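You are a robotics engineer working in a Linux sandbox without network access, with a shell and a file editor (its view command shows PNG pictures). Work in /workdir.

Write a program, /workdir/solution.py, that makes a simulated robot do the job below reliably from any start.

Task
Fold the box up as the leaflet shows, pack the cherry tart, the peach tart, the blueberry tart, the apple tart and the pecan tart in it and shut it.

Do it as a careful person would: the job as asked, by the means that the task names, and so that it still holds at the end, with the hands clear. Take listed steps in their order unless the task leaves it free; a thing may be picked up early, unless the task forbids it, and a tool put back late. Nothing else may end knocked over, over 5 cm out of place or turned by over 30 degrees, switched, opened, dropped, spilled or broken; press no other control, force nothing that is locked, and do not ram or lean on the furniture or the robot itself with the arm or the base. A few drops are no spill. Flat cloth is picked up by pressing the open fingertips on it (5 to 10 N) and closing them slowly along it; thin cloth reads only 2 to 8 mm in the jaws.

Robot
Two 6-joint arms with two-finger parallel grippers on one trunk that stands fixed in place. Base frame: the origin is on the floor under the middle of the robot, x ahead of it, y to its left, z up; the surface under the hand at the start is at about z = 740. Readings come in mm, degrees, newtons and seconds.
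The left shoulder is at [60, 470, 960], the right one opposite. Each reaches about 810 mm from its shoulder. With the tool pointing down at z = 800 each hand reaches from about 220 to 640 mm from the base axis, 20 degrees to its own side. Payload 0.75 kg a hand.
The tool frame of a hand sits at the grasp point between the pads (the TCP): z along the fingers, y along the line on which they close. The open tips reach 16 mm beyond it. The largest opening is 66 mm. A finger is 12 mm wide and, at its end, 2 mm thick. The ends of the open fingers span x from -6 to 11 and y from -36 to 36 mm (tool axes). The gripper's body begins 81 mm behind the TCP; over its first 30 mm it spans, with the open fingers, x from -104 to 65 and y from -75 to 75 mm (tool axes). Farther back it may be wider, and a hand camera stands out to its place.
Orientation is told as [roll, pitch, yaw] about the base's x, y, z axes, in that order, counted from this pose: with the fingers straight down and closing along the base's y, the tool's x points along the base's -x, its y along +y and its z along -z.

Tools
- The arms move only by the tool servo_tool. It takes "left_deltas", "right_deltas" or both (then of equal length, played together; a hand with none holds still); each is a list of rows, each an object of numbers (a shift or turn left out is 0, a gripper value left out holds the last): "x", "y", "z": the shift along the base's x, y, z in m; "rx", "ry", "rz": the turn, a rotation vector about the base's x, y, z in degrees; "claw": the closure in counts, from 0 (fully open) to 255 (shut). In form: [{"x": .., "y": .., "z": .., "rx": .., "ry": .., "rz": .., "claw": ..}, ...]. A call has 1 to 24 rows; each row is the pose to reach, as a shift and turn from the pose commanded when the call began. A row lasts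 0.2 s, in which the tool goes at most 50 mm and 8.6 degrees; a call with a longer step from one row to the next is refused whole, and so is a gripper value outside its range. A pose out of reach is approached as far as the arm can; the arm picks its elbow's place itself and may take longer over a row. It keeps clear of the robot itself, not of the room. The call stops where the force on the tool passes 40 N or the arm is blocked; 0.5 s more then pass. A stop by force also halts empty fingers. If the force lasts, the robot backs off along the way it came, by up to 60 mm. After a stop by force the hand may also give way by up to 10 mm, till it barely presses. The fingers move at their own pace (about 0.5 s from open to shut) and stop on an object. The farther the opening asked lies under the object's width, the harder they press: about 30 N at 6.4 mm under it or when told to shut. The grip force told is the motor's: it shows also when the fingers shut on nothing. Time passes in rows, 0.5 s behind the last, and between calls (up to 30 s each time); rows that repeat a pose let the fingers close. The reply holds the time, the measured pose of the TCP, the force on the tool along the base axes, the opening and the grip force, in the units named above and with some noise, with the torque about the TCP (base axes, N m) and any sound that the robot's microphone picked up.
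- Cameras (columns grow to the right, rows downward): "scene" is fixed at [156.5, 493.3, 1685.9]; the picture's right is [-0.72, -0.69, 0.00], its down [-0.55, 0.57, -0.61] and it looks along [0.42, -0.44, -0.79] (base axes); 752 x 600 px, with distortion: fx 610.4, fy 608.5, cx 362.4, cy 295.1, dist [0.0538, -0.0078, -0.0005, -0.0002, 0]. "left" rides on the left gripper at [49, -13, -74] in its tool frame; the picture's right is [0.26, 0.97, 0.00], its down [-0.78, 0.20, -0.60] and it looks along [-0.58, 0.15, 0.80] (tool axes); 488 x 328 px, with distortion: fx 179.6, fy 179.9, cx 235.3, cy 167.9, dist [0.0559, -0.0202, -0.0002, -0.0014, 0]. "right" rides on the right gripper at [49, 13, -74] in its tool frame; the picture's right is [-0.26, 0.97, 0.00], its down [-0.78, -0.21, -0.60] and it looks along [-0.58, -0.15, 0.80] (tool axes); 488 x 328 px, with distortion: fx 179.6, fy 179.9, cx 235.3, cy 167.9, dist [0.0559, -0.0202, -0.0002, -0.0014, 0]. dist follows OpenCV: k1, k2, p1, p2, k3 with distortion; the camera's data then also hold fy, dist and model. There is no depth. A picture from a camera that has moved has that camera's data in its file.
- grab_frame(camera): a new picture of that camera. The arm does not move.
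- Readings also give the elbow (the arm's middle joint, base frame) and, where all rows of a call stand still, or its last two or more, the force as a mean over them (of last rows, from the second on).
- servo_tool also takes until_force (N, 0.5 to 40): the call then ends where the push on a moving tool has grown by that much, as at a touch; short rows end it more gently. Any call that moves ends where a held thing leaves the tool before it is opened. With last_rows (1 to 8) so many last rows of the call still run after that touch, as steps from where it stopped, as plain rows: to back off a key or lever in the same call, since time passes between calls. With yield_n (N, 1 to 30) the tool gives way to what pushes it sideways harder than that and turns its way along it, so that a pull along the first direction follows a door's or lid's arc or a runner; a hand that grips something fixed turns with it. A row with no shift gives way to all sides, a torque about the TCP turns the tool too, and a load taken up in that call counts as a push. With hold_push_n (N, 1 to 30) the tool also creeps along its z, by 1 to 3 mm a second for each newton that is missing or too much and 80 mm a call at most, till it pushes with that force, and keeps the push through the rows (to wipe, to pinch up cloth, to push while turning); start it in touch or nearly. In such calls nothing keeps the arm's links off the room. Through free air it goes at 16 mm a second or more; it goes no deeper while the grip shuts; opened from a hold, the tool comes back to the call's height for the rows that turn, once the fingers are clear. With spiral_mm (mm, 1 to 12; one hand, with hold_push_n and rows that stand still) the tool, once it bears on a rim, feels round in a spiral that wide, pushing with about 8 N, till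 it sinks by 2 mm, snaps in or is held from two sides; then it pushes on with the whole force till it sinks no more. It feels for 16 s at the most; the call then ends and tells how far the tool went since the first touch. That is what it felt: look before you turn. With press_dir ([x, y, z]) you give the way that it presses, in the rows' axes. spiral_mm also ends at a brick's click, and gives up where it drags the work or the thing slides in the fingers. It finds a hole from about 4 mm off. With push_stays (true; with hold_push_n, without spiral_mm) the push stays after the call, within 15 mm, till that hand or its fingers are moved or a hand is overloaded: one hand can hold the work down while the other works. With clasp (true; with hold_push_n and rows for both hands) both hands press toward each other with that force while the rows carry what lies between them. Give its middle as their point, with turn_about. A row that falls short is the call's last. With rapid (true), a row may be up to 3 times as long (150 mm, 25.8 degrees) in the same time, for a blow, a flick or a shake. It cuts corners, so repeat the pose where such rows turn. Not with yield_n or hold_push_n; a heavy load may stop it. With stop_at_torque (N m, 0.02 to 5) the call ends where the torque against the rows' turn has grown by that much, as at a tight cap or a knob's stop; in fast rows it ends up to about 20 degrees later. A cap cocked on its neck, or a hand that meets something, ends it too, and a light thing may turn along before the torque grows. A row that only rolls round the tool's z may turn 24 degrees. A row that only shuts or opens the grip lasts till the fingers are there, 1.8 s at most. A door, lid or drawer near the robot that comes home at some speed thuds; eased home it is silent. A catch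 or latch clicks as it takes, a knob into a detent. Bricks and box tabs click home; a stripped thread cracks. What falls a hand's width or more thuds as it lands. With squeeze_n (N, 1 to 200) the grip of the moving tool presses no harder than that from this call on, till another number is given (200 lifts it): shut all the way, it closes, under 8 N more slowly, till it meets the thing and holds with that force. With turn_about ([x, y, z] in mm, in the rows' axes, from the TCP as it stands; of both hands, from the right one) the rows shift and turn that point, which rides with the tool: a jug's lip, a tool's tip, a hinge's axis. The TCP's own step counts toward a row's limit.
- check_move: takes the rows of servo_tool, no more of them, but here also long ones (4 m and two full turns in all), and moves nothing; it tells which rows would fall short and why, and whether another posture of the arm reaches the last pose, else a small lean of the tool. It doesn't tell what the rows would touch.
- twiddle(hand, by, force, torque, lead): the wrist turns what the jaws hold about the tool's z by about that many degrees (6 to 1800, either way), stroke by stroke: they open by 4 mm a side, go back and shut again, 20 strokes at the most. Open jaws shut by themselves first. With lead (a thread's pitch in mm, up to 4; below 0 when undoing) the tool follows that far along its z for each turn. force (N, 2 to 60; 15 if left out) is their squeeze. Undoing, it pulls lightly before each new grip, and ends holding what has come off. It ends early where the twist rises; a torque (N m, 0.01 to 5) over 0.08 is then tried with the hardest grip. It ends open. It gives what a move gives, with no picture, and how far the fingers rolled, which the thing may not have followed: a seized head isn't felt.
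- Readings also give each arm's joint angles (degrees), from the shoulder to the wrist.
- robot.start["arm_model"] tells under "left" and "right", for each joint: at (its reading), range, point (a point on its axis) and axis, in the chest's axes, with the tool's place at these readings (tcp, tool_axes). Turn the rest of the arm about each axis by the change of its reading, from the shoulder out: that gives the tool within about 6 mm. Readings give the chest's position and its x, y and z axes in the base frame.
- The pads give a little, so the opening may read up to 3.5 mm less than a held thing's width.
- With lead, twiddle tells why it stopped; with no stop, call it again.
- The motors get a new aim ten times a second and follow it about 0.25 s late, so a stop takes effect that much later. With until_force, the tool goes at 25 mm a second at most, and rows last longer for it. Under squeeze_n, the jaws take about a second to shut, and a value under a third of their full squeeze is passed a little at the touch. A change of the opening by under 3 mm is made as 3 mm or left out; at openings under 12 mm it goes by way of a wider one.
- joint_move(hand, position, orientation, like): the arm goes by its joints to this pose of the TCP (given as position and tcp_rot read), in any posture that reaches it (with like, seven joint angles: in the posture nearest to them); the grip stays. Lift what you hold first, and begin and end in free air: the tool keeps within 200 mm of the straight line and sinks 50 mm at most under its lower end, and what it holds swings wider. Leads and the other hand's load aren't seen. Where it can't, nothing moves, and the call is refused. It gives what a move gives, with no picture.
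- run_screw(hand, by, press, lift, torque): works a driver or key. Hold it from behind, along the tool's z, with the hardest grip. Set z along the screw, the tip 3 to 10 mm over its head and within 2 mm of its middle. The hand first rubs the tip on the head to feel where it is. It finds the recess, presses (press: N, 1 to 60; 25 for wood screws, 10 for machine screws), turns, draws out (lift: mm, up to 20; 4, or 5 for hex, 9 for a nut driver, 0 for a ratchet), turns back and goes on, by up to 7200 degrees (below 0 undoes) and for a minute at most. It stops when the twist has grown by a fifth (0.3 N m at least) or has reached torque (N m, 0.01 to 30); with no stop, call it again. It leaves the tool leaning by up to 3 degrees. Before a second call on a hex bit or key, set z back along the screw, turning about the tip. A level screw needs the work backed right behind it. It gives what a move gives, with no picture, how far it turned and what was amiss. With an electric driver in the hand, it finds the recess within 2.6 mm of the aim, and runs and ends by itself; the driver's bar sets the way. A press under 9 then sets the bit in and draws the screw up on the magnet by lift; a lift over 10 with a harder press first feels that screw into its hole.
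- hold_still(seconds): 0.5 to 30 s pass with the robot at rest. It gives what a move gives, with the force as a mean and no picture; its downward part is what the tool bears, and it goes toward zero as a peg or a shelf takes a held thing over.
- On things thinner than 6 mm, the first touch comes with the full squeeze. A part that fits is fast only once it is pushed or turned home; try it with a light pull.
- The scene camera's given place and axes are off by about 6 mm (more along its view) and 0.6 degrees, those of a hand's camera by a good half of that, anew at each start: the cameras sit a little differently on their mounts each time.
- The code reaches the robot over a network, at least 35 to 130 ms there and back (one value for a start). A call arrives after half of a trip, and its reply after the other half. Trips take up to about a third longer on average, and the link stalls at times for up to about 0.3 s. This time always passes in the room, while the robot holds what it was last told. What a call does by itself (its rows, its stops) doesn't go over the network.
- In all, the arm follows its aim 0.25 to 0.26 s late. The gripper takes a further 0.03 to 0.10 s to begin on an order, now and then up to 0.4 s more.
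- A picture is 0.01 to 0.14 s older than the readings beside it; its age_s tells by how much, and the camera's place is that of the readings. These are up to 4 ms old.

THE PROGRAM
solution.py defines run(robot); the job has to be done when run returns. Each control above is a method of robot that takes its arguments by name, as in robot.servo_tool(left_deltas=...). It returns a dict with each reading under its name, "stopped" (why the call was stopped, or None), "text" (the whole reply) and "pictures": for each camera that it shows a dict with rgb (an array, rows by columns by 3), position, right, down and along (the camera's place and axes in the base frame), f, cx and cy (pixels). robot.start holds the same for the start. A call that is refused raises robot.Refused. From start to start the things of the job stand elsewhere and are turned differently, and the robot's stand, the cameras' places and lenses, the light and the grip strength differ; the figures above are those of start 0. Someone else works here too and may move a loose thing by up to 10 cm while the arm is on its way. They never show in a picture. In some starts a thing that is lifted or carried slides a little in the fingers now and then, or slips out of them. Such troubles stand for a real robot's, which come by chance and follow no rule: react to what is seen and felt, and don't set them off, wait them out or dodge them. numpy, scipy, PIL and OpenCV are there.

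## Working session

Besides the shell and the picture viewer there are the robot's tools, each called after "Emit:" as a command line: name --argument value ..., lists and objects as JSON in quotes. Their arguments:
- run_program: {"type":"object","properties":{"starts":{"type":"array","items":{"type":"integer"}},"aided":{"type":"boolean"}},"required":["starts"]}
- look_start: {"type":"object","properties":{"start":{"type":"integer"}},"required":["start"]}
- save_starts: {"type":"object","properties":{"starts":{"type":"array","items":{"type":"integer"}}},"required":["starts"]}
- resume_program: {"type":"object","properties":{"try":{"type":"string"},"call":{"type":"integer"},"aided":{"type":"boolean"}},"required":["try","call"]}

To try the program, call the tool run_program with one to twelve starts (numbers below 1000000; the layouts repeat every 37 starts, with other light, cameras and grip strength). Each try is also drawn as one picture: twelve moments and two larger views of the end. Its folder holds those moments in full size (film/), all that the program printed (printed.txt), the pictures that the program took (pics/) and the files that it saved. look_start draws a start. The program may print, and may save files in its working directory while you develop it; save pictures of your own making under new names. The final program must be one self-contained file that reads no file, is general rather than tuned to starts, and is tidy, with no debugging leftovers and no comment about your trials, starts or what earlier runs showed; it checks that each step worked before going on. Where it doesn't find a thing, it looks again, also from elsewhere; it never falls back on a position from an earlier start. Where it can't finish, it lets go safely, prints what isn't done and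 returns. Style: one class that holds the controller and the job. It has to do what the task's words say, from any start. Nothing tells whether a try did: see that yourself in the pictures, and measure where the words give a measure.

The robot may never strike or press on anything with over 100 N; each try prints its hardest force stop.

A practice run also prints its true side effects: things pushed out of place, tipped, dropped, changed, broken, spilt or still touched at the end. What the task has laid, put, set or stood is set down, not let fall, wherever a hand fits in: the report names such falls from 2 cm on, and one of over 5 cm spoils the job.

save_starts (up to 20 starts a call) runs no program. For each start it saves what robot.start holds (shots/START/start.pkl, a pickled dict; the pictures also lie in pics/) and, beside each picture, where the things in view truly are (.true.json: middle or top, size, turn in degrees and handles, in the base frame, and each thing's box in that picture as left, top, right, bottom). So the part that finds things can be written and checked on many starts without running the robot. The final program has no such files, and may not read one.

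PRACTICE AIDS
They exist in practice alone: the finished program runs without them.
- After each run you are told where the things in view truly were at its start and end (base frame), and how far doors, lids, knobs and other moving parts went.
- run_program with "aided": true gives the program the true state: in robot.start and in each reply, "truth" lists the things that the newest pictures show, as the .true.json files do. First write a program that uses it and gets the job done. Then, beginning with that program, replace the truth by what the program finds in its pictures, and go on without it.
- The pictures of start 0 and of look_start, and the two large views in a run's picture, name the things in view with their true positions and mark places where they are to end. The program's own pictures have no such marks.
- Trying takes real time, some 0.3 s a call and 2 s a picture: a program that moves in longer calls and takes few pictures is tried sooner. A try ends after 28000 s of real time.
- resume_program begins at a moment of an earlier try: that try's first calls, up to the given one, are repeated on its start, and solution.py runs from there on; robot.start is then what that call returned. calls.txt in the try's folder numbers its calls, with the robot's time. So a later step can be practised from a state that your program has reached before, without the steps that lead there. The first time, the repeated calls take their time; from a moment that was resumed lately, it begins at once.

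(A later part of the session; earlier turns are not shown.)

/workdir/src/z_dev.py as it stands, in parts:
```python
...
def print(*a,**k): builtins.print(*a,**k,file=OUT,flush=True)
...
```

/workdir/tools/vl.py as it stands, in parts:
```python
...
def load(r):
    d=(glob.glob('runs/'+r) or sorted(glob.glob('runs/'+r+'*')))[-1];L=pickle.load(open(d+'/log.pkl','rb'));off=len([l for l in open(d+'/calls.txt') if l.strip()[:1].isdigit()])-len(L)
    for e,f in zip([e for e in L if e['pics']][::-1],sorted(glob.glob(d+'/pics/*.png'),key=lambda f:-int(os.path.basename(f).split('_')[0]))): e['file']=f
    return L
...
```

```bash
cd /workdir && cat src/a_wtarts.py src/d_look.py src/z_dev.py; ls runs | tail -20; ls runs/068_start217 runs/068_start217/pics | head -100
```

```text
# ---- Seeing the tarts: a disc of filling in a ring of crust ----

FILLINGS = {'cherry': (112, 38, 38), 'peach': (195, 122, 42), 'blueberry': (50, 42, 56),
            'apple': (178, 152, 72), 'pecan': (85, 58, 43)}
CRUST, GROUND = (160, 120, 68), (140, 115, 80)
DISC, FACE = 20.5, 8.0  # the filling's radius, and its height over the tart's middle
ON_BOARD, ON_TABLE, IN_BOX = TABLE + 20, TABLE + 10, TABLE + 10 + CARD  # heights of a tart's middle


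def tint(rgb):
    red, green, blue = np.moveaxis(np.log(np.maximum(rgb, 0) + 8), -1, 0)
    return np.float32([3 * (green - red), 1.5 * (blue - green), 0.6 * green])


def tint_at(shot, belief, points):
    return tint(cv2.remap(shot.rgb, project(shot, belief, points).astype(np.float32), None, cv2.INTER_LINEAR))


def measure_tart(shot, belief, name, middle):
    """Fit a circle to a filling near a place.

    Tells the share of the circle that shows, the tart's middle at the height given, and its middle
    as its apparent size has it."""
    contrast = tint(vec(*CRUST)) - tint(vec(*FILLINGS[name]))
    spokes = np.array([(cos(a), sin(a), 0) for a in range(0, 360, 9)])
    design, circle = spokes + Z, vec(0, 0, DISC)
    for reach in (9, 5, 3):
        radii = np.r_[np.arange(10), circle[2] + np.arange(-reach - 1.5, reach + 1.6, 0.5)]
        points = middle + vec(*circle[:2], FACE) + spokes[:, None] * radii[:, None]
        crust = np.tensordot(contrast / (contrast @ contrast), tint_at(shot, belief, points), 1)
        crust = cv2.GaussianBlur(np.clip(crust[:, 10:] - np.median(crust[:, :10]), 0, 0.9), (5, 1), 0)
        rise = crust[:, 6:] - crust[:, :-6]
        lengths, plain = radii[13:-3][rise.argmax(1)] + spokes @ circle, rise.max(1) > 0.25
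        for _ in range(5):
            trust = design.T * plain / (1 + ((lengths - design @ circle) / (reach / 3)) ** 2)
            circle += np.linalg.solve(trust @ design + np.eye(3) / 10, trust @ (lengths - design @ circle))
    eye, face = camera_pose(shot, belief)[0], middle + vec(*circle[:2], FACE)
    share = np.mean(plain & (np.abs(lengths - design @ circle) < 1.6)) * (abs(circle[2] - DISC) < 4.5)
    return share, face - FACE * Z, eye + (face - eye) * DISC / circle[2] - FACE * Z


def sight_tarts(shot, belief, middle, reach):
    """Each place within a square where a picture shows a filling: a score, the kind and the tart's middle."""
    steps = np.arange(-reach - 30, reach + 30, 2.5)
    grid = middle + np.stack(np.meshgrid(steps, steps, 0.0, indexing='ij'), -1)[:, :, 0]
    r = np.hypot(*np.mgrid[-11:12, -11:12]) * 2.5
    weight = np.float32((r < 29) * np.where(r < 16, 0.4, 1))
    weight /= weight.sum()

    def mean(image, factor=1.0):
        return cv2.filter2D(image, -1, weight * factor)

    layers, sightings = tint_at(shot, belief, grid + FACE * Z), []
    variance = np.maximum(sum(mean(layer ** 2) - mean(layer) ** 2 for layer in layers), 0)
    for name, filling in FILLINGS.items():
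        model = tint(np.dstack([np.interp(r, DISC + vec(-1, 2, 4, 6), channel)
                                for channel in zip(filling, CRUST, CRUST, GROUND)]))
        model -= np.sum(model * weight, axis=(1, 2), keepdims=True)
        expected = np.sum(model ** 2 * weight)
        likeness = sum(map(mean, layers, model)) / np.sqrt(expected * (variance + expected / 10))
        peaks = (likeness > 0.35) & (likeness == cv2.dilate(likeness, np.ones((15, 15))))
        for score, place in zip(likeness[peaks], grid[peaks]):
            share, place, _ = measure_tart(shot, belief, name, place)
            if share > 0.65:
                sightings.append((score + share, name, place))
    return sightings


def name_tarts(sightings, names):
    """Give each name to one of the places sighted, by the look of the filling where that is possible."""
    found = {}
    for by_look in (True, False):
        for _, kind, place in sorted(sightings, key=lambda sighting: -sighting[0]):
            free = [name for name in names if name not in found and (name == kind or not by_look)]
            if free and all(np.linalg.norm(place - other) > 40 for other in found.values()):
                found[free[0]] = place
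    return found

    # ---- Looking ----

    def belief(self):
        return {**self.calibration, **self.angles, 'box': self.box}

    def shoot(self, camera):
        data = self.robot.grab_frame(camera=camera)['pictures'][camera]
        return picture(camera, data, {hand: self.joints(hand) for hand in HANDS})

    def given_mounts(self):
        """How the cameras are mounted by the robot's own account."""
        mounts = {('bias', hand): np.zeros(6) for hand in HANDS}
        for camera, data in self.state['pictures'].items():
            p, R = self.pose(camera) if camera in HANDS else (np.zeros(3), np.eye(3))
            axes = Rotation.from_matrix(vec(data['right'], data['down'], data['along']).T).as_matrix()
            mounts['axes', camera], mounts['mount', camera] = R.T @ axes, vec(*(data['position'] - p) @ R, 0, 0, 0)
        return mounts

    def view(self, x, y, azimuth, tilt, roll, distance):
        """Take a picture with each hand, from places that mirror each other."""
        for hand, side in SIDE.items():
            R = facing(azimuth * side, tilt, roll * side)
            point = self.to_box(vec(x, y * side, TABLE) - distance * R[:, 2])
            self.travel(hand, point, self.axes.T @ R, GRASP, WIDE, height=point[2])
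        self.wait(0.5)
        return [self.shoot(hand) for hand in HANDS]

    def survey(self):
        """Find the flat blank and the tarts, and learn from the blank how arms and cameras truly stand."""
        sides = [shot for view in TART_VIEWS for shot in self.view(*view)] + [self.shoot('scene')]
        shots = [shot for view in BOX_VIEWS for shot in self.view(*view)] + [self.shoot('scene')]
        belief, misfits = calibrate(shots, {**self.belief(), 'box': vec(400, 0, 180)}, shots[:2] + shots[-1:])
        self.expect(misfits < 2, 'the pictures of the blank do not agree')
        self.calibration = {key: belief[key] for key in self.calibration}
        self.set_frame(*belief['box'])
        for hand in HANDS:
            self.arms[hand].bias = belief['bias', hand]
            self.stay(hand)
        self.near = 1 if cos(self.box[2]) < 0 else -1
        self.front, self.back = HANDS[::self.near]
        self.spot_tarts(sides)

    def glance(self, hand, *panels, leniency=0.0):
        """Find the box and the angles of some panels from where a hand stands.  Tells if they were plain."""
        belief, share = track([self.shoot(hand), self.shoot('scene')], self.belief(), panels)
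        if share + leniency < (0.62 if panels else 0.55):
            return False
        self.set_frame(*belief['box'])
        self.angles = {panel: belief[panel] for panel in PANELS}
        return True

    def headroom(self):
        """A height at which the fingers pass over all of the box."""
        return max(edge_ends(placed(self.angles), slice(None))[0, :, 2].max() + 45, 130)

    def inspect(self, hand, *panels):
        """Look at the box from above, and from other places while a doubt remains."""
        end, height = self.end_of(hand), self.headroom()
        x, y, z = edge_ends(placed(self.angles), carried_by(panels or ['floor']))[0].mean(0)
        self.let_up(hand)
        for number, (tilt, skew, least) in enumerate(((12, 30, 90), (25, 0, 90), (45, 15, 140), (35, 45, 180))):
            R = self.lengthwise(hand, tilt, upright=False, skew=skew)
            spot = vec(np.clip(x, -50, 50), y, z) - R[:, 2] * (height - z) / cos(tilt)
            spot[1] = end * max(end * spot[1], least)
            if ease(hand, [self.to_base(spot)], self.axes @ R) > 2:
                self.travel(hand, spot, R, opening=WIDE, height=height)
                if self.glance(hand, *panels, leniency=0.035 * number):
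                    return
        raise RuntimeError('the box cannot be made out')

    def look(self, hand, *panels):
        if not self.glance(hand, *panels):
            self.inspect(hand, *panels)

    def spot_tarts(self, shots):
        """Note the tarts that some pictures show on either side of the table, outside the box."""
        sightings = [sighting for shot in shots for hand, side in SIDE.items() if shot.camera in (hand, 'scene')
                     for sighting in sight_tarts(shot, self.belief(), vec(500, 300 * side, ON_BOARD), 400)
                     if np.abs(self.to_box(sighting[2])[:2]).max() > 95]
        self.tarts = name_tarts(sightings, [name for name in FILLINGS if name not in self.packed])

    def expect(self, condition, complaint):
        if not condition:
            raise RuntimeError(complaint)

import builtins,pickle,traceback
np.set_printoptions(precision=1,suppress=True,linewidth=200)
OUT=open('out.txt','w')
def print(*a,**k): builtins.print(*a,**k,file=OUT,flush=True)
NAMES={'front':'front wall','top':'wall top','inner':'inner wall','back':'back wall','lid':'lid','flap':'lid flap'}
for s_,n_ in ((-1,'left'),(1,'right')):
    for k_,m_ in (('side','side'),('front ear','front ear'),('back ear','back ear'),('wing','lid wing')): NAMES[k_,s_]=n_+' '+m_
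SHORT={k:(k if isinstance(k,str) else {'side':'S','front ear':'FE','back ear':'BE','wing':'W'}[k[0]]+'-+'[k[1]>0]) for k in NAMES}
class Logged:
    def __init__(s,r): s.r=r;s.start=r.start;s.Refused=r.Refused;s.log=[];s.job=None;s.truth={};s.marks=[]
    def __getattr__(s,name):
        f=getattr(s.r,name)
        def call(**k):
            r=f(**k);j=s.job
            if name=='grab_frame': s.truth.update({t['name']:t for t in r.get('truth') or []})
            s.log.append(dict(kind='pic' if name=='grab_frame' else name,r={a:v for a,v in (j.state if name=='grab_frame' else r).items() if a not in('pictures','truth')},
                pics={c:{a:v for a,v in p.items() if a!='rgb'} for c,p in r.get('pictures',{}).items()} if name=='grab_frame' else {},truth=r.get('truth') if name=='grab_frame' else None,
                arms={h:dict(vars(a)) for h,a in j.arms.items()},belief=j.belief(),where=where()))
            for l in r.get('text','').split('\n'):
                if 'heard' in l or 'out of reach' in l: print(f'   !{len(s.log)}',where(),l[:110])
            if r.get('stopped'): print(f'   !{len(s.log)}',where(),r['stopped'][:70])
            return r
        return call
def where():
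    f=[f for f in traceback.extract_stack() if f.name not in('call','where','send','play','move','attempt','swing','travel','take_over','follow','shoot','glance','look','wait','<listcomp>','<genexpr>','approach','press','expect')][-1];return f'{f.name}:{f.lineno}'
def true_frame(truth):
    T={t['name'][4:]:t for t in truth or []};A=[];B=[]
    if '' in T: A.append((0,0));B.append(T['']['centre'][:2])
    for n,p in {'left side':(-91.5,0),'right side':(91.5,0),'front wall':(0,-96.5),'back wall':(0,96.5)}.items():
        if n in T: A.append(p);B.append(T[n]['pivot'][:2])
    if len(A)<2: return (*B[0],T['']['yaw']) if '' in T else None
    A=np.array(A,float);B=np.array(B);a=A-A.mean(0);c=B-B.mean(0)
    yaw=heading(((a*c).sum(),(a[:,0]*c[:,1]-a[:,1]*c[:,0]).sum()));return (*(B.mean(0)-about_z(yaw)[:2,:2]@A.mean(0)),yaw)
def true_angles(truth):
    T={t['name'][4:]:t for t in truth or []};A={k:T[n]['now'] for k,n in NAMES.items() if n in T};f=true_frame(truth)
    if 'flap' in A and 'back' in A and 'lid' not in A and f:
        d=(vec(*T['lid flap']['pivot'])-vec(f[0],f[1],TABLE))@about_z(f[2])-on_panel('back',A,0,145);A['lid']=wrap(heading(d[1:])-A['back'])
    return A
def plain(o):
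    if isinstance(o,np.ndarray): return ('A',o.tolist())
    if isinstance(o,SimpleNamespace): return ('N',plain(vars(o)))
    if isinstance(o,dict): return {k:plain(v) for k,v in o.items() if k not in('pictures','truth','robot')}
    if isinstance(o,(tuple,list)): return ('T',[plain(v) for v in o])
    return o.item() if isinstance(o,np.generic) else o
def unplain(o):
    if isinstance(o,dict): return {k:unplain(v) for k,v in o.items()}
    if isinstance(o,tuple): return np.array(o[1]) if o[0]=='A' else SimpleNamespace(**unplain(o[1])) if o[0]=='N' else tuple(unplain(v) for v in o[1])
    return o
_track=track;SHARES=[]
def track(*a):
    r=_track(*a);SHARES.append('%.2f'%r[1]);return r
class Dev(BoxJob):
    def glance(s,hand,*panels,**k):
        s.robot.truth={};SHARES.clear();old=s.box;ok=super().glance(hand,*panels,**k);s.robot.log[-2]['panels']=panels;T=list(s.robot.truth.values());f=true_frame(T);A=true_angles(T)
        d=lambda b:'(%.0f %.0f %.0f)'%(*s.to_box(vec(*b[:2],0))[:2],wrap(b[2]-s.box[2]))
        tl=[t['tilt'] for t in T if t['name']=='box' and t['tilt']]
        print(f'[{len(s.robot.log)-1} {hand[0]} {where().split(":")[0]}]','/'.join(SHARES),'' if ok else 'FAIL','was'+d(old),*(['true'+d(f)] if f else []),*(['tilt',*tl] if tl else []),
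              *[f'{SHORT[p]}={s.angles[p]:.0f}'+(f'/{A[p]:.0f}' if p in A else '') for p in NAMES if p in panels or (p in A and p!='top' and abs(A[p]-s.angles[p])>7)]);return ok
    def show(s,h,tip=TIP,tag=''):
        print(f'#{len(s.robot.log)} {h[0]} {tag} goal',s.aimed(h,tip),'err',s.place(h,tip)-s.aimed(h,tip),'F',np.round(vec(*s.state[h+'_force'])@s.axes).astype(int),'op',s.state[h+'_opening'])
    def probe(s,tag=''):
        s.robot.truth={};s.shoot(s.front);s.shoot('scene');T=list(s.robot.truth.values());f=true_frame(T);A=true_angles(T)
        print(f'<{len(s.robot.log)-1}>',tag,*([np.r_[s.to_box(vec(*f[:2],0))[:2],wrap(f[2]-s.box[2])]] if f else []),*[f'{SHORT[p]}={A[p]:.0f}' for p in getattr(s,'watch',NAMES) if p in A],'err',s.place(s.front)-s.aimed(s.front),'F',s.push(s.front).round(),'op',s.state[s.front+'_opening'],s.state[s.front+'_grasp_force'])
    def count_in(s,hand,name):
        s.robot.truth={};ok=super().count_in(hand,name);t=s.robot.truth.get(name+' tart');print('   in box',ok and s.packed[name],t and s.to_box(vec(*t['centre'])));return ok
    def take_over(s,hand):
        if not STATE or s.robot.log: super().take_over(hand)
    def survey(s):
        super().survey();print('box',s.box,'bias',*[a.bias for a in s.arms.values()],'tarts',{k[:3]:v[:2].round().astype(int).tolist() for k,v in s.tarts.items()})
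    def achieve(s,name,step,panels):
        s.stage=getattr(s,'stage',-1)+1
        if s.stage<FIRST: return True
        if s.stage>LAST: raise KeyboardInterrupt
        s.robot.marks.append((s.stage,len(s.robot.log),plain(vars(s))));print(f'== {s.stage} {name} call {len(s.robot.log)} t {s.state["time_s"]:.0f} box',s.box.round(),'lane',s.lane)
        return super().achieve(name,step,panels)
    def expect(s,c,complaint):
        if not c: print('   EXPECT',where())
        super().expect(c,complaint)
FIRST,LAST,STATE=0,99,None
def run(robot):
    r=Logged(robot);j=Dev(r);r.job=j
    if STATE: vars(j).update(unplain(STATE));j.stage=-1;j.set_frame(*j.box)
    try: globals().get('experiment',Dev.run)(j)
    except KeyboardInterrupt: pass
    except Exception as e: print('EXC',repr(e),*[f'\n  {f.name}: {f.line[:130]}' for f in traceback.extract_tb(e.__traceback__)][-4:])
    print('time',j.state['time_s'],'calls',len(r.log));pickle.dump(r.log,open('log.pkl','wb'));pickle.dump(r.marks,open('marks.pkl','wb'))
067_start18
067_start19
067_start20
067_start21
067_start24
067_start25
067_start26
067_start28
068_start140
068_start179
068_start217
068_start255
068_start293
068_start331
068_start369
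068_start372
068_start412
068_start450
068_start503
068_start518
runs/068_start217:
calls.txt
film
film.png
log.pkl
marks.pkl
out.txt
pics
printed.txt
solution.py

runs/068_start217/pics:
000_left.json
000_left.png
000_right.json
000_right.png
000_scene.json
000_scene.png
010_left.json
010_left.png
011_right.json
011_right.png
018_left.json
018_left.png
019_right.json
019_right.png
020_scene.json
020_scene.png
027_left.json
027_left.png
028_right.json
028_right.png
034_left.json
034_left.png
035_right.json
035_right.png
040_left.json
040_left.png
041_right.json
041_right.png
049_left.json
049_left.png
050_right.json
050_right.png
057_left.json
057_left.png
058_right.json
058_right.png
059_scene.json
059_scene.png
062_left.json
062_left.png
063_scene.json
063_scene.png
069_right.json
069_right.png
070_scene.json
070_scene.png
083_left.json
083_left.png
084_scene.json
084_scene.png
086_left.json
086_left.png
087_scene.json
087_scene.png
094_right.json
094_right.png
095_scene.json
095_scene.png
108_left.json
108_left.png
109_scene.json
109_scene.png
111_left.json
111_left.png
112_scene.json
112_scene.png
119_right.json
119_right.png
120_scene.json
120_scene.png
132_left.json
132_left.png
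133_scene.json
133_scene.png
136_right.json
136_right.png
137_scene.json
137_scene.png
142_left.json
142_left.png
144_scene.json
144_scene.png
161_left.json
161_left.png
162_scene.json
162_scene.png
179_left.json
179_left.png
```

```bash
cd /workdir && tail -32 runs/068_start217/out.txt | cut -c1-200; ls runs/068_start217/pics | grep png | tail -22 | tr '\n' ' '; cat tools/pv.py tools/vl.py
```

```text
[477 l inspect] 0.89  was(1 -2 -0)
[480 l hold] 0.84  was(-0 1 -0)
[489 r take] 0.79  was(-1 1 -0) back=34 lid=1
[499 r turn_wing] 0.87  was(-0 2 0) back=35 lid=-2 W-=73
   !503 squeeze_wing:1313 stopped in row 18 (right hand): the held thing left the tool; the comm
[513 r inspect] 0.80  was(-5 1 1) back=35 lid=2 W-=88
== 10 fold the lid's flap call 514 t 897 box [360.   3. 179.] lane 120
[518 r take] 0.79  was(0 -0 0) back=36 lid=1
[527 r fold_flap] 0.86  was(-0 0 -0) back=36 lid=0 flap=55
== 11 pack the cherry tart call 528 t 927 box [360.   3. 179.] lane 80
[533 l slide_tray] 0.88  was(-1 0 -0)
[543 l inspect] 0.88  was(2 -0 0)
   EXPECT pick:1404
Trying to pack the cherry tart: it is not where it was.
[557 r inspect] 0.86  was(-0 -0 0) back=33 lid=0
[560 l inspect] 0.86  was(0 -0 0)
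   in box False None
   EXPECT pick:1404
Trying to pack the cherry tart: it is not where it was.
[587 r inspect] 0.85  was(0 -0 -0) back=33 lid=-0
[590 l inspect] 0.87  was(0 0 -0)
   in box False None
   EXPECT pick:1404
Trying to pack the cherry tart: it is not where it was.
[617 r inspect] 0.85  was(-0 -0 0) back=33 lid=-0
[620 l inspect] 0.86  was(1 0 -0)
   in box False None
   EXPECT pick:1404
Trying to pack the cherry tart: it is not where it was.
Not done: pack the cherry tart, pack the peach tart, pack the blueberry tart, pack the apple tart, pack the pecan tart, shut the box
== 12 withdraw call 640 t 1069 box [407.  80. 180.] lane 80
time 1082.4 calls 648
618_right.png 619_scene.png 621_left.png 622_scene.png 623_left.png 629_left.png 630_right.png 636_left.png 637_right.png 638_scene.png 641_right.png 648_right.png 649_scene.png 651_left.png 652_scene.png 653_left.png 659_left.png 660_right.png 666_left.png 667_right.png 668_scene.png 671_right.png "pv.py n1 n2 ... [r=run] [s=scale] [c=cols] [m=1: draw the belief after that look]"
import sys;a=sys.argv[1:];exec(open('tools/vl.py').read());kw=dict(x.split('=') for x in a if '=' in x);a=[x for x in a if '=' not in x]
if os.path.exists('v/a.png'): os.remove('v/a.png')
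ims=[];L=load(kw.get('r',''))
for n in map(int,a):
    e=L[n-1];sh=shot_of(e);B=next((x for x in L[n:] if x['kind']!='pic'),e)['belief']
    if 'm' in kw: im=draw(sh,B,n)
    else:
        im=sh.rgb[:,:,::-1].astype(np.uint8)
        if sh.camera=='scene':
            o=np.clip(project(sh,B,in_base(B['box'],vec(0,60,30)))-(244,164),0,(752-488,600-328)).astype(int);im=im[o[1]:o[1]+328,o[0]:o[0]+488].copy()
        else: im=cv2.rotate(im,cv2.ROTATE_180)
        cv2.putText(im,str(n),(5,20),0,.6,(0,0,255),2)
    ims.append(im)
show(ims,int(kw.get('c',3)),float(kw.get('s',1)))
"offline vision bench"
import sys,glob,pickle,time,os;sys.path.insert(0,'tools')
from mont import mont
for f in sorted(glob.glob('src/a_*.py')): exec(open(f).read())
_z=open('src/z_dev.py').read();exec(_z[_z.index('NAMES='):_z.index('class Logged')]);exec(_z[_z.index('def true_frame'):_z.index('def plain')])
np.set_printoptions(precision=2,suppress=True,linewidth=200)
def load(r):
    d=(glob.glob('runs/'+r) or sorted(glob.glob('runs/'+r+'*')))[-1];L=pickle.load(open(d+'/log.pkl','rb'));off=len([l for l in open(d+'/calls.txt') if l.strip()[:1].isdigit()])-len(L)
    for e,f in zip([e for e in L if e['pics']][::-1],sorted(glob.glob(d+'/pics/*.png'),key=lambda f:-int(os.path.basename(f).split('_')[0]))): e['file']=f
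    return L
def qof(r,h): return inverse(h,vec(*r[h+'_position']),Rotation.from_euler('xyz',r[h+'_tcp_rot'],degrees=True).as_matrix()@DOWN,np.delete(vec(*r[h+'_joint angles']),2))
def shot_of(e):
    (k,c),=e['pics'].items();c=c if 'rgb' in c else {**c,'rgb':cv2.imread(e['file'])[:,:,::-1]};s=picture(k,c,{h:qof(e['r'],h) for h in HANDS});s.e=e;return s
def nominal(n):
    s=pickle.load(open(f'shots/{n}/start.pkl','rb')) if isinstance(n,int) else n;B={p:0. for p in PANELS}
    for k,c in s['pictures'].items():
        M=Rotation.from_matrix(np.array([c['right'],c['down'],c['along']]).T).as_matrix()
        if k=='scene': B['axes',k]=M;B['mount',k]=vec(*c['position'],0,0,0)
        else: B['axes',k]=forward(k,qof(s,k))[1].T@M;B['mount',k]=vec(48.7,-12.8*SIDE[k],-74,0,0,0);B['bias',k]=np.zeros(6)
    return B
def draw(shot,B,tag='',sc=1,reach=2.5):
    im=shot.rgb[:,:,::-1].astype(np.uint8);im=(im*np.where(shot.clear,1,.6)[...,None]+np.where(shot.clear[...,None],0,(50,0,0))).astype(np.uint8)
    m=match(shot,B,reach);r=misses(m,B,placed(B));uv=project(shot,B,in_base(B['box'],edge_ends(placed(B),m.chosen)[0]));o=np.zeros(2)
    if shot.camera=='scene':
        c=project(shot,B,in_base(B['box'],vec(0,80,30)));o=np.clip(c-(244,164),0,(752-488,600-328)).astype(int);im=im[o[1]:o[1]+328,o[0]:o[0]+488]
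    im=cv2.resize(im,None,fx=sc,fy=sc,interpolation=cv2.INTER_CUBIC)
    for p,f,x in zip(uv,m.found,r): cv2.circle(im,tuple((((p-o+.5)*sc-.5)*16).astype(int)),int(12*max(1,sc/1.5)),(0,200,0) if f and abs(x)<1 else (0,200,255) if f else (0,0,255),-1,cv2.LINE_AA,4)
    if shot.camera!='scene': im=cv2.rotate(im,cv2.ROTATE_180)
    cv2.putText(im,str(tag),(5,20),0,.6,(0,0,255),2);return im
def show(ims,c=3,s=1): cv2.imwrite('v/a.png',mont(ims,c,s))
def truths(L,A=None):
    "true frame and angles at every picture, carried forward"
    A={p:0. for p in PANELS} if A is None else dict(A);out={};f=None
    for i,e in enumerate(L):
        if e['pics']:
            A.update(true_angles(e['truth']));f=true_frame(e['truth']) or f
            if f: out[i+1]={**A,'box':vec(*f)}
    return out
```

```bash
cd /workdir && cat src/a_vision.py
```

```text
# ---- Seeing the box: its model's edges are matched with the pictures' ----

def solid(panel, outline, top=CARD, white=True):
    """A convex piece of the blank: its planes, which of them are white, and points along its edges."""
    corners = np.c_[outline, np.zeros(len(outline))]
    creases = [PANELS[other][1:3] for other in PANELS if other != 'floor' and panel in (other, PANELS[other][0])]
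    planes, points = [(*Z, top, white), (*-Z, 0, white)], []
    for a, b in zip(corners, np.roll(corners, -1, 0)):
        along, count = unit(b - a), int(np.linalg.norm(b - a) / 5)
        normal = np.cross(along, Z) * np.sign(np.cross(along, Z) @ (a - corners.mean(0)))
        planes.append((*normal, normal @ a, any(abs((a + b) / 2 @ n - at) < 1.7 for n, at in creases)))
        points += [(*a + (b - a) * (i + 0.5) / count + z * Z, *along) for i in range(count) for z in (0, CARD)]
    return list(PANELS).index(panel), np.array(planes), np.array(points)


SOLIDS = [solid(panel, PANELS[panel][3]) for panel in PANELS]
for sign in (-1, 1):
    SOLIDS += [solid('inner', vec((33.7, -196.7), (34.5, -199.8), (67, -199.8), (67.8, -196.7)) * (sign, 1)),
               solid('floor', vec((32, -91.2), (32, -86.9), (68.8, -86.9), (68.8, -91.2)) * (sign, 1), 3.05, False)]
SAMPLES = np.vstack([points for _, _, points in SOLIDS])
OWNERS = np.concatenate([np.full(len(points), owner) for owner, _, points in SOLIDS])
DIRECTIONS = 12


def arm_cover(data, joints):
    """Where the arms' links show in a picture."""
    cover = np.zeros(data['rgb'].shape[:2], np.uint8)
    for hand, q in joints.items():
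        _, R, (shoulder, _, elbow, wrist, _, _), _ = chain(hand, q)
        kink = shoulder + about_z(-SIDE[hand] * q[0]) @ about_y(q[1]) @ (UPPER_ARM * Z)
        ends = np.array([shoulder, kink, elbow, wrist, wrist + 110 * R[:, 2]]) - data['position']
        balls = np.linspace(ends[:-1], ends[1:], 20).reshape(-1, 3) @ vec(data['right'], data['down'], data['along']).T
        for x, y, z in balls[balls[:, 2] > 100]:
            scale = data['f'] / z
            cv2.circle(cover, (int(data['cx'] + x * scale), int(data['cy'] + y * scale)), int(40 * scale), 1, -1)
    return cover


def picture(camera, data, joints):
    """A picture with its lens, and for each direction how plainly white card gives way to brown."""
    rgb = data['rgb'].astype(np.float32)
    red, blue = (cv2.GaussianBlur(rgb[..., channel], (0, 0), 0.7) + 6 for channel in (0, 2))
    hue = cv2.GaussianBlur(np.log(red / blue), (0, 0), 1.0)
    fall, browning = (np.dstack([cv2.Sobel(image, -1, 1, 0), cv2.Sobel(image, -1, 0, 1)]) / 8
                      for image in (-blue, hue))
    steepness = np.linalg.norm(fall, axis=2) + 1e-6
    fall /= steepness[..., None]
    strength = steepness / cv2.GaussianBlur(blue, (0, 0), 4) * np.clip((fall * browning).sum(2) / 0.025, 0, 1) / 0.08
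    edges = np.array([strength * np.maximum(fall @ np.float32((cos(a), sin(a))), 0) ** 6
                      for a in np.arange(DIRECTIONS) * 360 / DIRECTIONS])
    light = rgb.max(2) / np.percentile(rgb.max(2), 90)
    dark = (light < 0.25) | (light < 0.42) & (hue < np.median(hue[light > 0.9]) + 0.12)
    robot = cv2.dilate(cv2.morphologyEx(dark.astype(np.uint8), cv2.MORPH_OPEN, np.ones((7, 7))), np.ones((5, 5)))
    if camera not in HANDS:
        robot |= arm_cover(data, joints)
    clear = np.pad(robot[2:-2, 2:-2] == 0, 2)
    lens = np.array([[data['f'], 0, data['cx']], [0, data['fy'], data['cy']], [0, 0, 1]])
    return SimpleNamespace(camera=camera, q=joints.get(camera), rgb=rgb, edges=edges * clear, clear=clear, lens=lens,
                           distortion=vec(*data['dist']), widened={})


def camera_pose(shot, belief):
    """A camera's place and axes in the base frame."""
    p, R = (np.zeros(3), np.eye(3)) if shot.q is None else forward(shot.camera, shot.q + belief['bias', shot.camera])
    mount = belief['mount', shot.camera]
    return p + R @ mount[:3], R @ belief['axes', shot.camera] @ turn(mount[3:])


def project(shot, belief, points):
    """The pixels of points in the base frame; far outside the picture for what lies behind."""
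    eye, axes = camera_pose(shot, belief)
    x, y, z = np.moveaxis((points - eye) @ axes, -1, 0)
    x, y = x / np.maximum(z, 1e-3), y / np.maximum(z, 1e-3)
    k1, k2, p1, p2, _ = shot.distortion
    r2 = np.minimum(x * x + y * y, 3.2)
    grow = 1 + r2 * (k1 + k2 * r2)
    return np.stack([x * grow + 2 * p1 * x * y + p2 * (r2 + 2 * x * x),
                     y * grow + 2 * p2 * x * y + p1 * (r2 + 2 * y * y)], -1) * np.diag(shot.lens)[:2] + shot.lens[:2, 2]


def at_pixels(image, pixels, *layer):
    """An image's values at the nearest pixels; those outside get the border's."""
    column, row = np.moveaxis(np.clip(pixels + 0.5, 0, vec(*image.shape[:-3:-1]) - 1).astype(int), -1, 0)
    return image[(*layer, row, column)]


def in_base(box, points):
    return points @ about_z(box[2]).T + vec(*box[:2], TABLE)


def placed(belief):
    """The rotation and the shift of every panel."""
    return tuple(map(np.array, zip(*(folded(panel, belief) for panel in PANELS))))


def edge_ends(placing, chosen, signs=1):
    """Points on the box's edges and their neighbours 1 mm along them, in the box frame."""
    R, shift = placing[0][OWNERS[chosen]], placing[1][OWNERS[chosen]]
    points = np.einsum('nij,nj->ni', R, SAMPLES[chosen, :3]) + shift
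    return np.array([points, points + (np.einsum('nij,nj->in', R, SAMPLES[chosen, 3:]) * signs).T])


def cast(eye, rays, placing):
    """How far rays get before they meet the box, and whether they meet it where it is white."""
    depth, white = np.full(len(rays), np.inf), np.zeros(len(rays), bool)
    for owner, planes, _ in SOLIDS:
        normals = planes[:, :3] @ placing[0][owner].T
        rate = normals @ rays.T + 1e-12
        reach = (planes[:, 3] + normals @ (placing[1][owner] - eye))[:, None] / rate
        entries = np.where(rate < 0, reach, -np.inf)
        entry = entries.max(0)
        met = (entry > 0) & (entry < depth) & (entry < np.where(rate > 0, reach, np.inf).min(0))
        depth[met], white[met] = entry[met], planes[entries[:, met].argmax(0), 4]
    return depth, white


def expected_edges(shot, belief, chosen=None):
    """The samples at which a camera should see white meet brown, and which way round."""
    chosen = np.arange(len(SAMPLES)) if chosen is None else chosen
    placing, box = placed(belief), belief['box']
    eye = (camera_pose(shot, belief)[0] - vec(*box[:2], TABLE)) @ about_z(box[2])
    points, ahead = edge_ends(placing, chosen)
    distance = np.linalg.norm(points - eye, axis=1)
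    rays = (points - eye) / distance[:, None]
    across = np.cross(rays, ahead - points)
    across *= 0.6 / shot.lens[0, 0] / (np.linalg.norm(across, axis=1, keepdims=True) + 1e-9)
    depth, white = (a.reshape(2, -1) for a in cast(eye, np.vstack([rays - across, rays + across]), placing))
    seen = (white[0] != white[1]) & (depth.min(0) > distance - 6)
    return chosen[seen], np.where(white[0], 1, -1)[seen]


def edge_pixels(shot, belief, ends):
    """Where edges show, their normals toward the brown side, the nearest direction, and their weights."""
    pixels, ahead = project(shot, belief, ends)
    along = ahead - pixels
    length = np.linalg.norm(along, axis=-1) + 1e-9
    normals = along[..., ::-1] * (-1, 1) / length[..., None]
    direction = np.rint(heading(np.moveaxis(normals, -1, 0)) * DIRECTIONS / 360).astype(int) % DIRECTIONS
    return pixels, normals, direction, np.minimum(length, 1) * at_pixels(shot.clear, pixels)


def support(shot, belief, ends, leeway):
    """How well a picture bears edges out, given some mm of leeway."""
    distance = np.linalg.norm(camera_pose(shot, belief)[0] - in_base(belief['box'], np.zeros(3)))
    leeway = int(np.ceil(leeway * shot.lens[0, 0] / max(distance, 180)))
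    if leeway not in shot.widened:
        disc = cv2.getStructuringElement(cv2.MORPH_ELLIPSE, (2 * leeway + 1,) * 2)
        shot.widened[leeway] = np.array([cv2.GaussianBlur(cv2.dilate(np.minimum(layer, 1), disc), (0, 0), leeway / 2)
                                         for layer in shot.edges])
    pixels, _, direction, weights = edge_pixels(shot, belief, ends)
    return np.sum(weights * (at_pixels(shot.widened[leeway], pixels, direction) - 0.3), axis=-1)


def hangs_from(panel, panels):
    """Whether a panel is one of some panels or hangs from one of them."""
    return panel is not None and (panel in panels or hangs_from(PANELS[panel][0], panels))


def carried_by(panels):
    """Which samples move with some panels."""
    return np.array([hangs_from(panel, panels) for panel in PANELS])[OWNERS]


def search_place(shots, belief, reach, swing, step, doubtful=()):
    """The box's place, out of a grid round the believed one, that the pictures bear out best."""
    shifts = np.arange(-(reach // step), reach // step + 1) * step
    shifts = np.array([(x, y, 0) for x in shifts for y in shifts])
    turns = np.arange(-(swing * 3 // step), swing * 3 // step + 1) * step / 3
    scores = np.zeros((len(turns), len(shifts)))
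    sure = np.flatnonzero(~carried_by(doubtful))
    for shot in shots:
        chosen, signs = expected_edges(shot, belief, sure)
        every = len(chosen) // 150 + 1
        ends = edge_ends(placed(belief), chosen[::every], signs[::every])
        for row, yaw in zip(scores, turns):
            trials = in_base(belief['box'] + yaw * Z, ends)[:, None] + shifts[:, None]
            row += every * support(shot, belief, trials, 0.7 * step)
    row, column = np.unravel_index(scores.argmax(), scores.shape)
    return {**belief, 'box': belief['box'] + shifts[column] + turns[row] * Z}, scores.max()


def search_angles(shots, belief, grid, leeway):
    """The angles of some panels, out of a grid, that the pictures bear out best."""
    samples = np.flatnonzero(carried_by(grid))[::3]

    def score(trial):
        return sum(support(shot, trial, in_base(trial['box'], edge_ends(
            placed(trial), *expected_edges(shot, trial, samples))), leeway) for shot in shots)

    return max(({**belief, **dict(zip(grid, angles))} for angles in product(*grid.values())), key=score)


def match(shot, belief, reach):
    """For each edge that should show, the best edge in the picture within some pixels of it."""
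    chosen, signs = expected_edges(shot, belief)
    ends = in_base(belief['box'], edge_ends(placed(belief), chosen, signs))
    pixels, normals, direction, weights = edge_pixels(shot, belief, ends)
    steps = np.arange(-reach, reach + 0.1, 0.5)
    lines = (pixels[:, None] + normals[:, None] * steps[:, None]).astype(np.float32)
    profiles = np.zeros(lines.shape[:2])
    for layer in np.unique(direction):
        own = lines[direction == layer]
        profiles[direction == layer] = cv2.remap(shot.edges[layer], own[..., 0], own[..., 1], cv2.INTER_CUBIC)
    before, peaks, after = profiles[:, :-2], profiles[:, 1:-1], profiles[:, 2:]
    merit = np.minimum(peaks, 1) * (peaks >= before) * (peaks > after) * (1 - 0.6 * (steps[1:-1] / reach) ** 2)
    best = np.arange(len(merit)), merit.argmax(1)
    bend = np.minimum(before[best] - 2 * peaks[best] + after[best], -1e-6)
    offsets = steps[best[1] + 1] + np.clip((before[best] - after[best]) / bend / 4, -0.5, 0.5)
    kept = weights > 0
    return SimpleNamespace(shot=shot, chosen=chosen[kept], signs=signs[kept], normals=normals[kept],
                           targets=(pixels + normals * offsets[:, None])[kept], weights=weights[kept],
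                           found=(merit[best] > 0.25)[kept])


def misses(seen, belief, placing):
    points = in_base(belief['box'], edge_ends(placing, seen.chosen)[0])
    return np.sum((project(seen.shot, belief, points) - seen.targets) * seen.normals, axis=1)


def adjust(matches, belief, prior, spreads, noise, rounds=2):
    """Robust least squares on the entries of a belief that have a spread.  Also tells their errors."""
    widths = np.hstack(list(spreads.values()))
    cuts = np.cumsum([np.size(spread) for spread in spreads.values()])[:-1]
    x, x0 = (np.hstack([source[key] for key in spreads]) for source in (belief, prior))
    weights = np.concatenate([seen.weights * seen.found for seen in matches])

    def entries(x):
        return {key: part if len(part) > 1 else part[0] for key, part in zip(spreads, np.split(x, cuts))}

    def residuals(x):
        trial = {**belief, **entries(x)}
        placing = placed(trial)
        return np.concatenate([misses(seen, trial, placing) for seen in matches])

    for _ in range(rounds):
        r = residuals(x)
        J = np.array([residuals(x + 0.01 * step) - r for step in np.eye(len(x))]) / 0.01
        change = np.zeros(len(x))
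        for _ in range(5):
            trust = weights / (noise ** 2 + (r + change @ J) ** 2) / 4
            information = (J * trust) @ J.T + np.diag(widths ** -2.0)
            change = -np.linalg.solve(information, J @ (trust * r) + (x - x0) / widths ** 2)
        x = x + change
    return {**belief, **entries(x)}, entries(np.sqrt(np.diag(np.linalg.inv(information))))


def refine(shots, belief, prior, spreads, reaches=(6, 4, 2.5)):
    """Match and adjust in turns.  Tells the belief, its errors and the last matches."""
    for reach in reaches:
        matches = [match(shot, belief, reach) for shot in shots]
        belief, errors = adjust(matches, belief, prior, spreads, reach / 4, 1)
    return belief, errors, matches


def agreement(matches, belief, panels=('floor',)):
    """How much edge that moves with some panels lies where it should in the pictures, and how much should show."""
    placing, counted = placed(belief), carried_by(panels)
    shown = [seen.weights * counted[seen.chosen] for seen in matches]
    good = [seen.found & (np.abs(misses(seen, belief, placing)) < 1.5) for seen in matches]
    return sum(map(np.dot, shown, good)), sum(map(np.sum, shown))


def guesses(shots, prior, panels):
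    """Beliefs to start a fit from, ever farther from what was believed before."""
    belief, _ = search_place(shots, prior, 15, 5, 3, panels)
    yield belief
    if panels:
        yield nudged(shots, belief, panels)
    belief, _ = search_place(shots, prior, 120, 40, 8, panels)
    for panel in panels:
        linked = [other for other in panels if hangs_from(other, [panel])][:2]
        belief = search_angles(shots, belief, {other: np.arange(-40.0, 121, 10) for other in linked}, 7)
    yield nudged(shots, belief, panels)


def nudged(shots, belief, panels):
    for panel in panels:
        belief = search_angles(shots, belief, {panel: belief[panel] + vec(0, -4, 4, -8, 8, -12, 12, -16, 16)}, 3)
    return belief


def track(shots, prior, panels):
    """What new pictures tell of the box's place and of some panels, and the share of its edges that agree."""
    spreads = {panel: 10 if panel in panels else 2 for panel in PANELS if panel in panels or prior[panel]}
    spreads['box'] = vec(10, 10, 4)
    for shot in shots:
        spreads.update({('bias', shot.camera): vec(0.05, 0.08, 0.1, 0.1, 0.15, 0.2)} if shot.camera in HANDS else
                       {('mount', shot.camera): vec(1, 1, 1, 0.05, 0.05, 0.05)})
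    best, best_share = prior, -1
    for number, guess in enumerate(guesses(shots, prior, panels)):
        belief, errors, matches = refine(shots, guess, guess, spreads, (8, 6, 4, 2.5))
        good, shown = agreement(matches, belief)
        share = good / max(shown, 50) * (errors['box'].max() < 4 and max(belief['front'], belief['back']) < 105)
        for panel in panels:
            good, shown = agreement(matches, belief, [panel])
            share -= max(0.8 - good / max(shown, 15), 0) / 2 / len(panels)
        if share > best_share + 0.03:
            best, best_share = belief, share
        if best_share > 0.8 and (number or not panels):
            break
    return best, best_share


def calibrate(shots, nominal, central):
    """Fit the flat blank, the arms' errors and the cameras' mounts to pictures from many places.

    Also tells how many of the pictures disagree with the result."""
    prior, _ = max((search_place([shot], nominal, 225, 180, 15) for shot in central), key=lambda found: found[1])
    matches = []
    for shot in shots:
        belief, _ = search_place([shot], prior, 60, 12, 8)
        spreads = {'box': vec(30, 30, 10), ('mount', shot.camera): vec(5, 5, 5, 1, 1, 1)}
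        if shot.camera in HANDS:
            spreads['bias', shot.camera] = vec(1, 1, 1, 1, 1, 6)
        belief, _, seen = refine([shot], belief, belief, spreads, (10, 7, 5, 3, 2.5))
        good, shown = agreement(seen, belief)
        if good > max(60, 0.7 * shown):
            matches += seen
    if not matches:
        return prior, len(shots)
    spreads = {'box': vec(30, 30, 10), ('mount', 'scene'): vec(8, 8, 8, 1, 1, 1)}
    for hand in HANDS:
        spreads['bias', hand], spreads['mount', hand] = vec(0.6, 0.6, 0.8, 1.5, 1.5, 6), vec(2.5, 2.5, 4, 0.4, 0.4, 0.4)
    belief = prior
    for noise in (20, 5, 1.5):
        belief, _ = adjust(matches, belief, prior, spreads, noise, 1)
    belief, _, matches = refine(shots, belief, prior, spreads, (4, 2.5))
    return belief, sum(good < 0.6 * shown - 20 for good, shown in (agreement([seen], belief) for seen in matches))
```

```bash
cd /workdir && python3 - <<'E'
exec(open('tools/vl.py').read())
L=load('068_start217')
for i,e in enumerate(L):
    if i>535 and i<585 and e['pics']: print(i+1,e['where'],list(e['pics']),e['file'])
E
python3 tools/pv.py 546 r=068_start217 s=2 c=1 2>&1 | tail -1
```

```text
543 inspect:923 ['left'] runs/068_start217/pics/574_left.png
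544 inspect:923 ['scene'] runs/068_start217/pics/575_scene.png
550 hover:1395 ['right'] runs/068_start217/pics/581_right.png
557 inspect:923 ['right'] runs/068_start217/pics/588_right.png
558 inspect:923 ['scene'] runs/068_start217/pics/589_scene.png
560 inspect:923 ['left'] runs/068_start217/pics/591_left.png
561 inspect:923 ['scene'] runs/068_start217/pics/592_scene.png
562 count_in:1381 ['left'] runs/068_start217/pics/593_left.png
568 view:882 ['left'] runs/068_start217/pics/599_left.png
569 view:882 ['right'] runs/068_start217/pics/600_right.png
575 view:882 ['left'] runs/068_start217/pics/606_left.png
576 view:882 ['right'] runs/068_start217/pics/607_right.png
577 pack:1446 ['scene'] runs/068_start217/pics/608_scene.png
580 hover:1395 ['right'] runs/068_start217/pics/611_right.png
ValueError: not enough values to unpack (expected 1, got 0)
```

```bash
cd /workdir && python3 tools/pv.py 550 569 576 577 r=068_start217 s=1.5 c=2 2>&1 | tail -1
```

```text
(no output)
```

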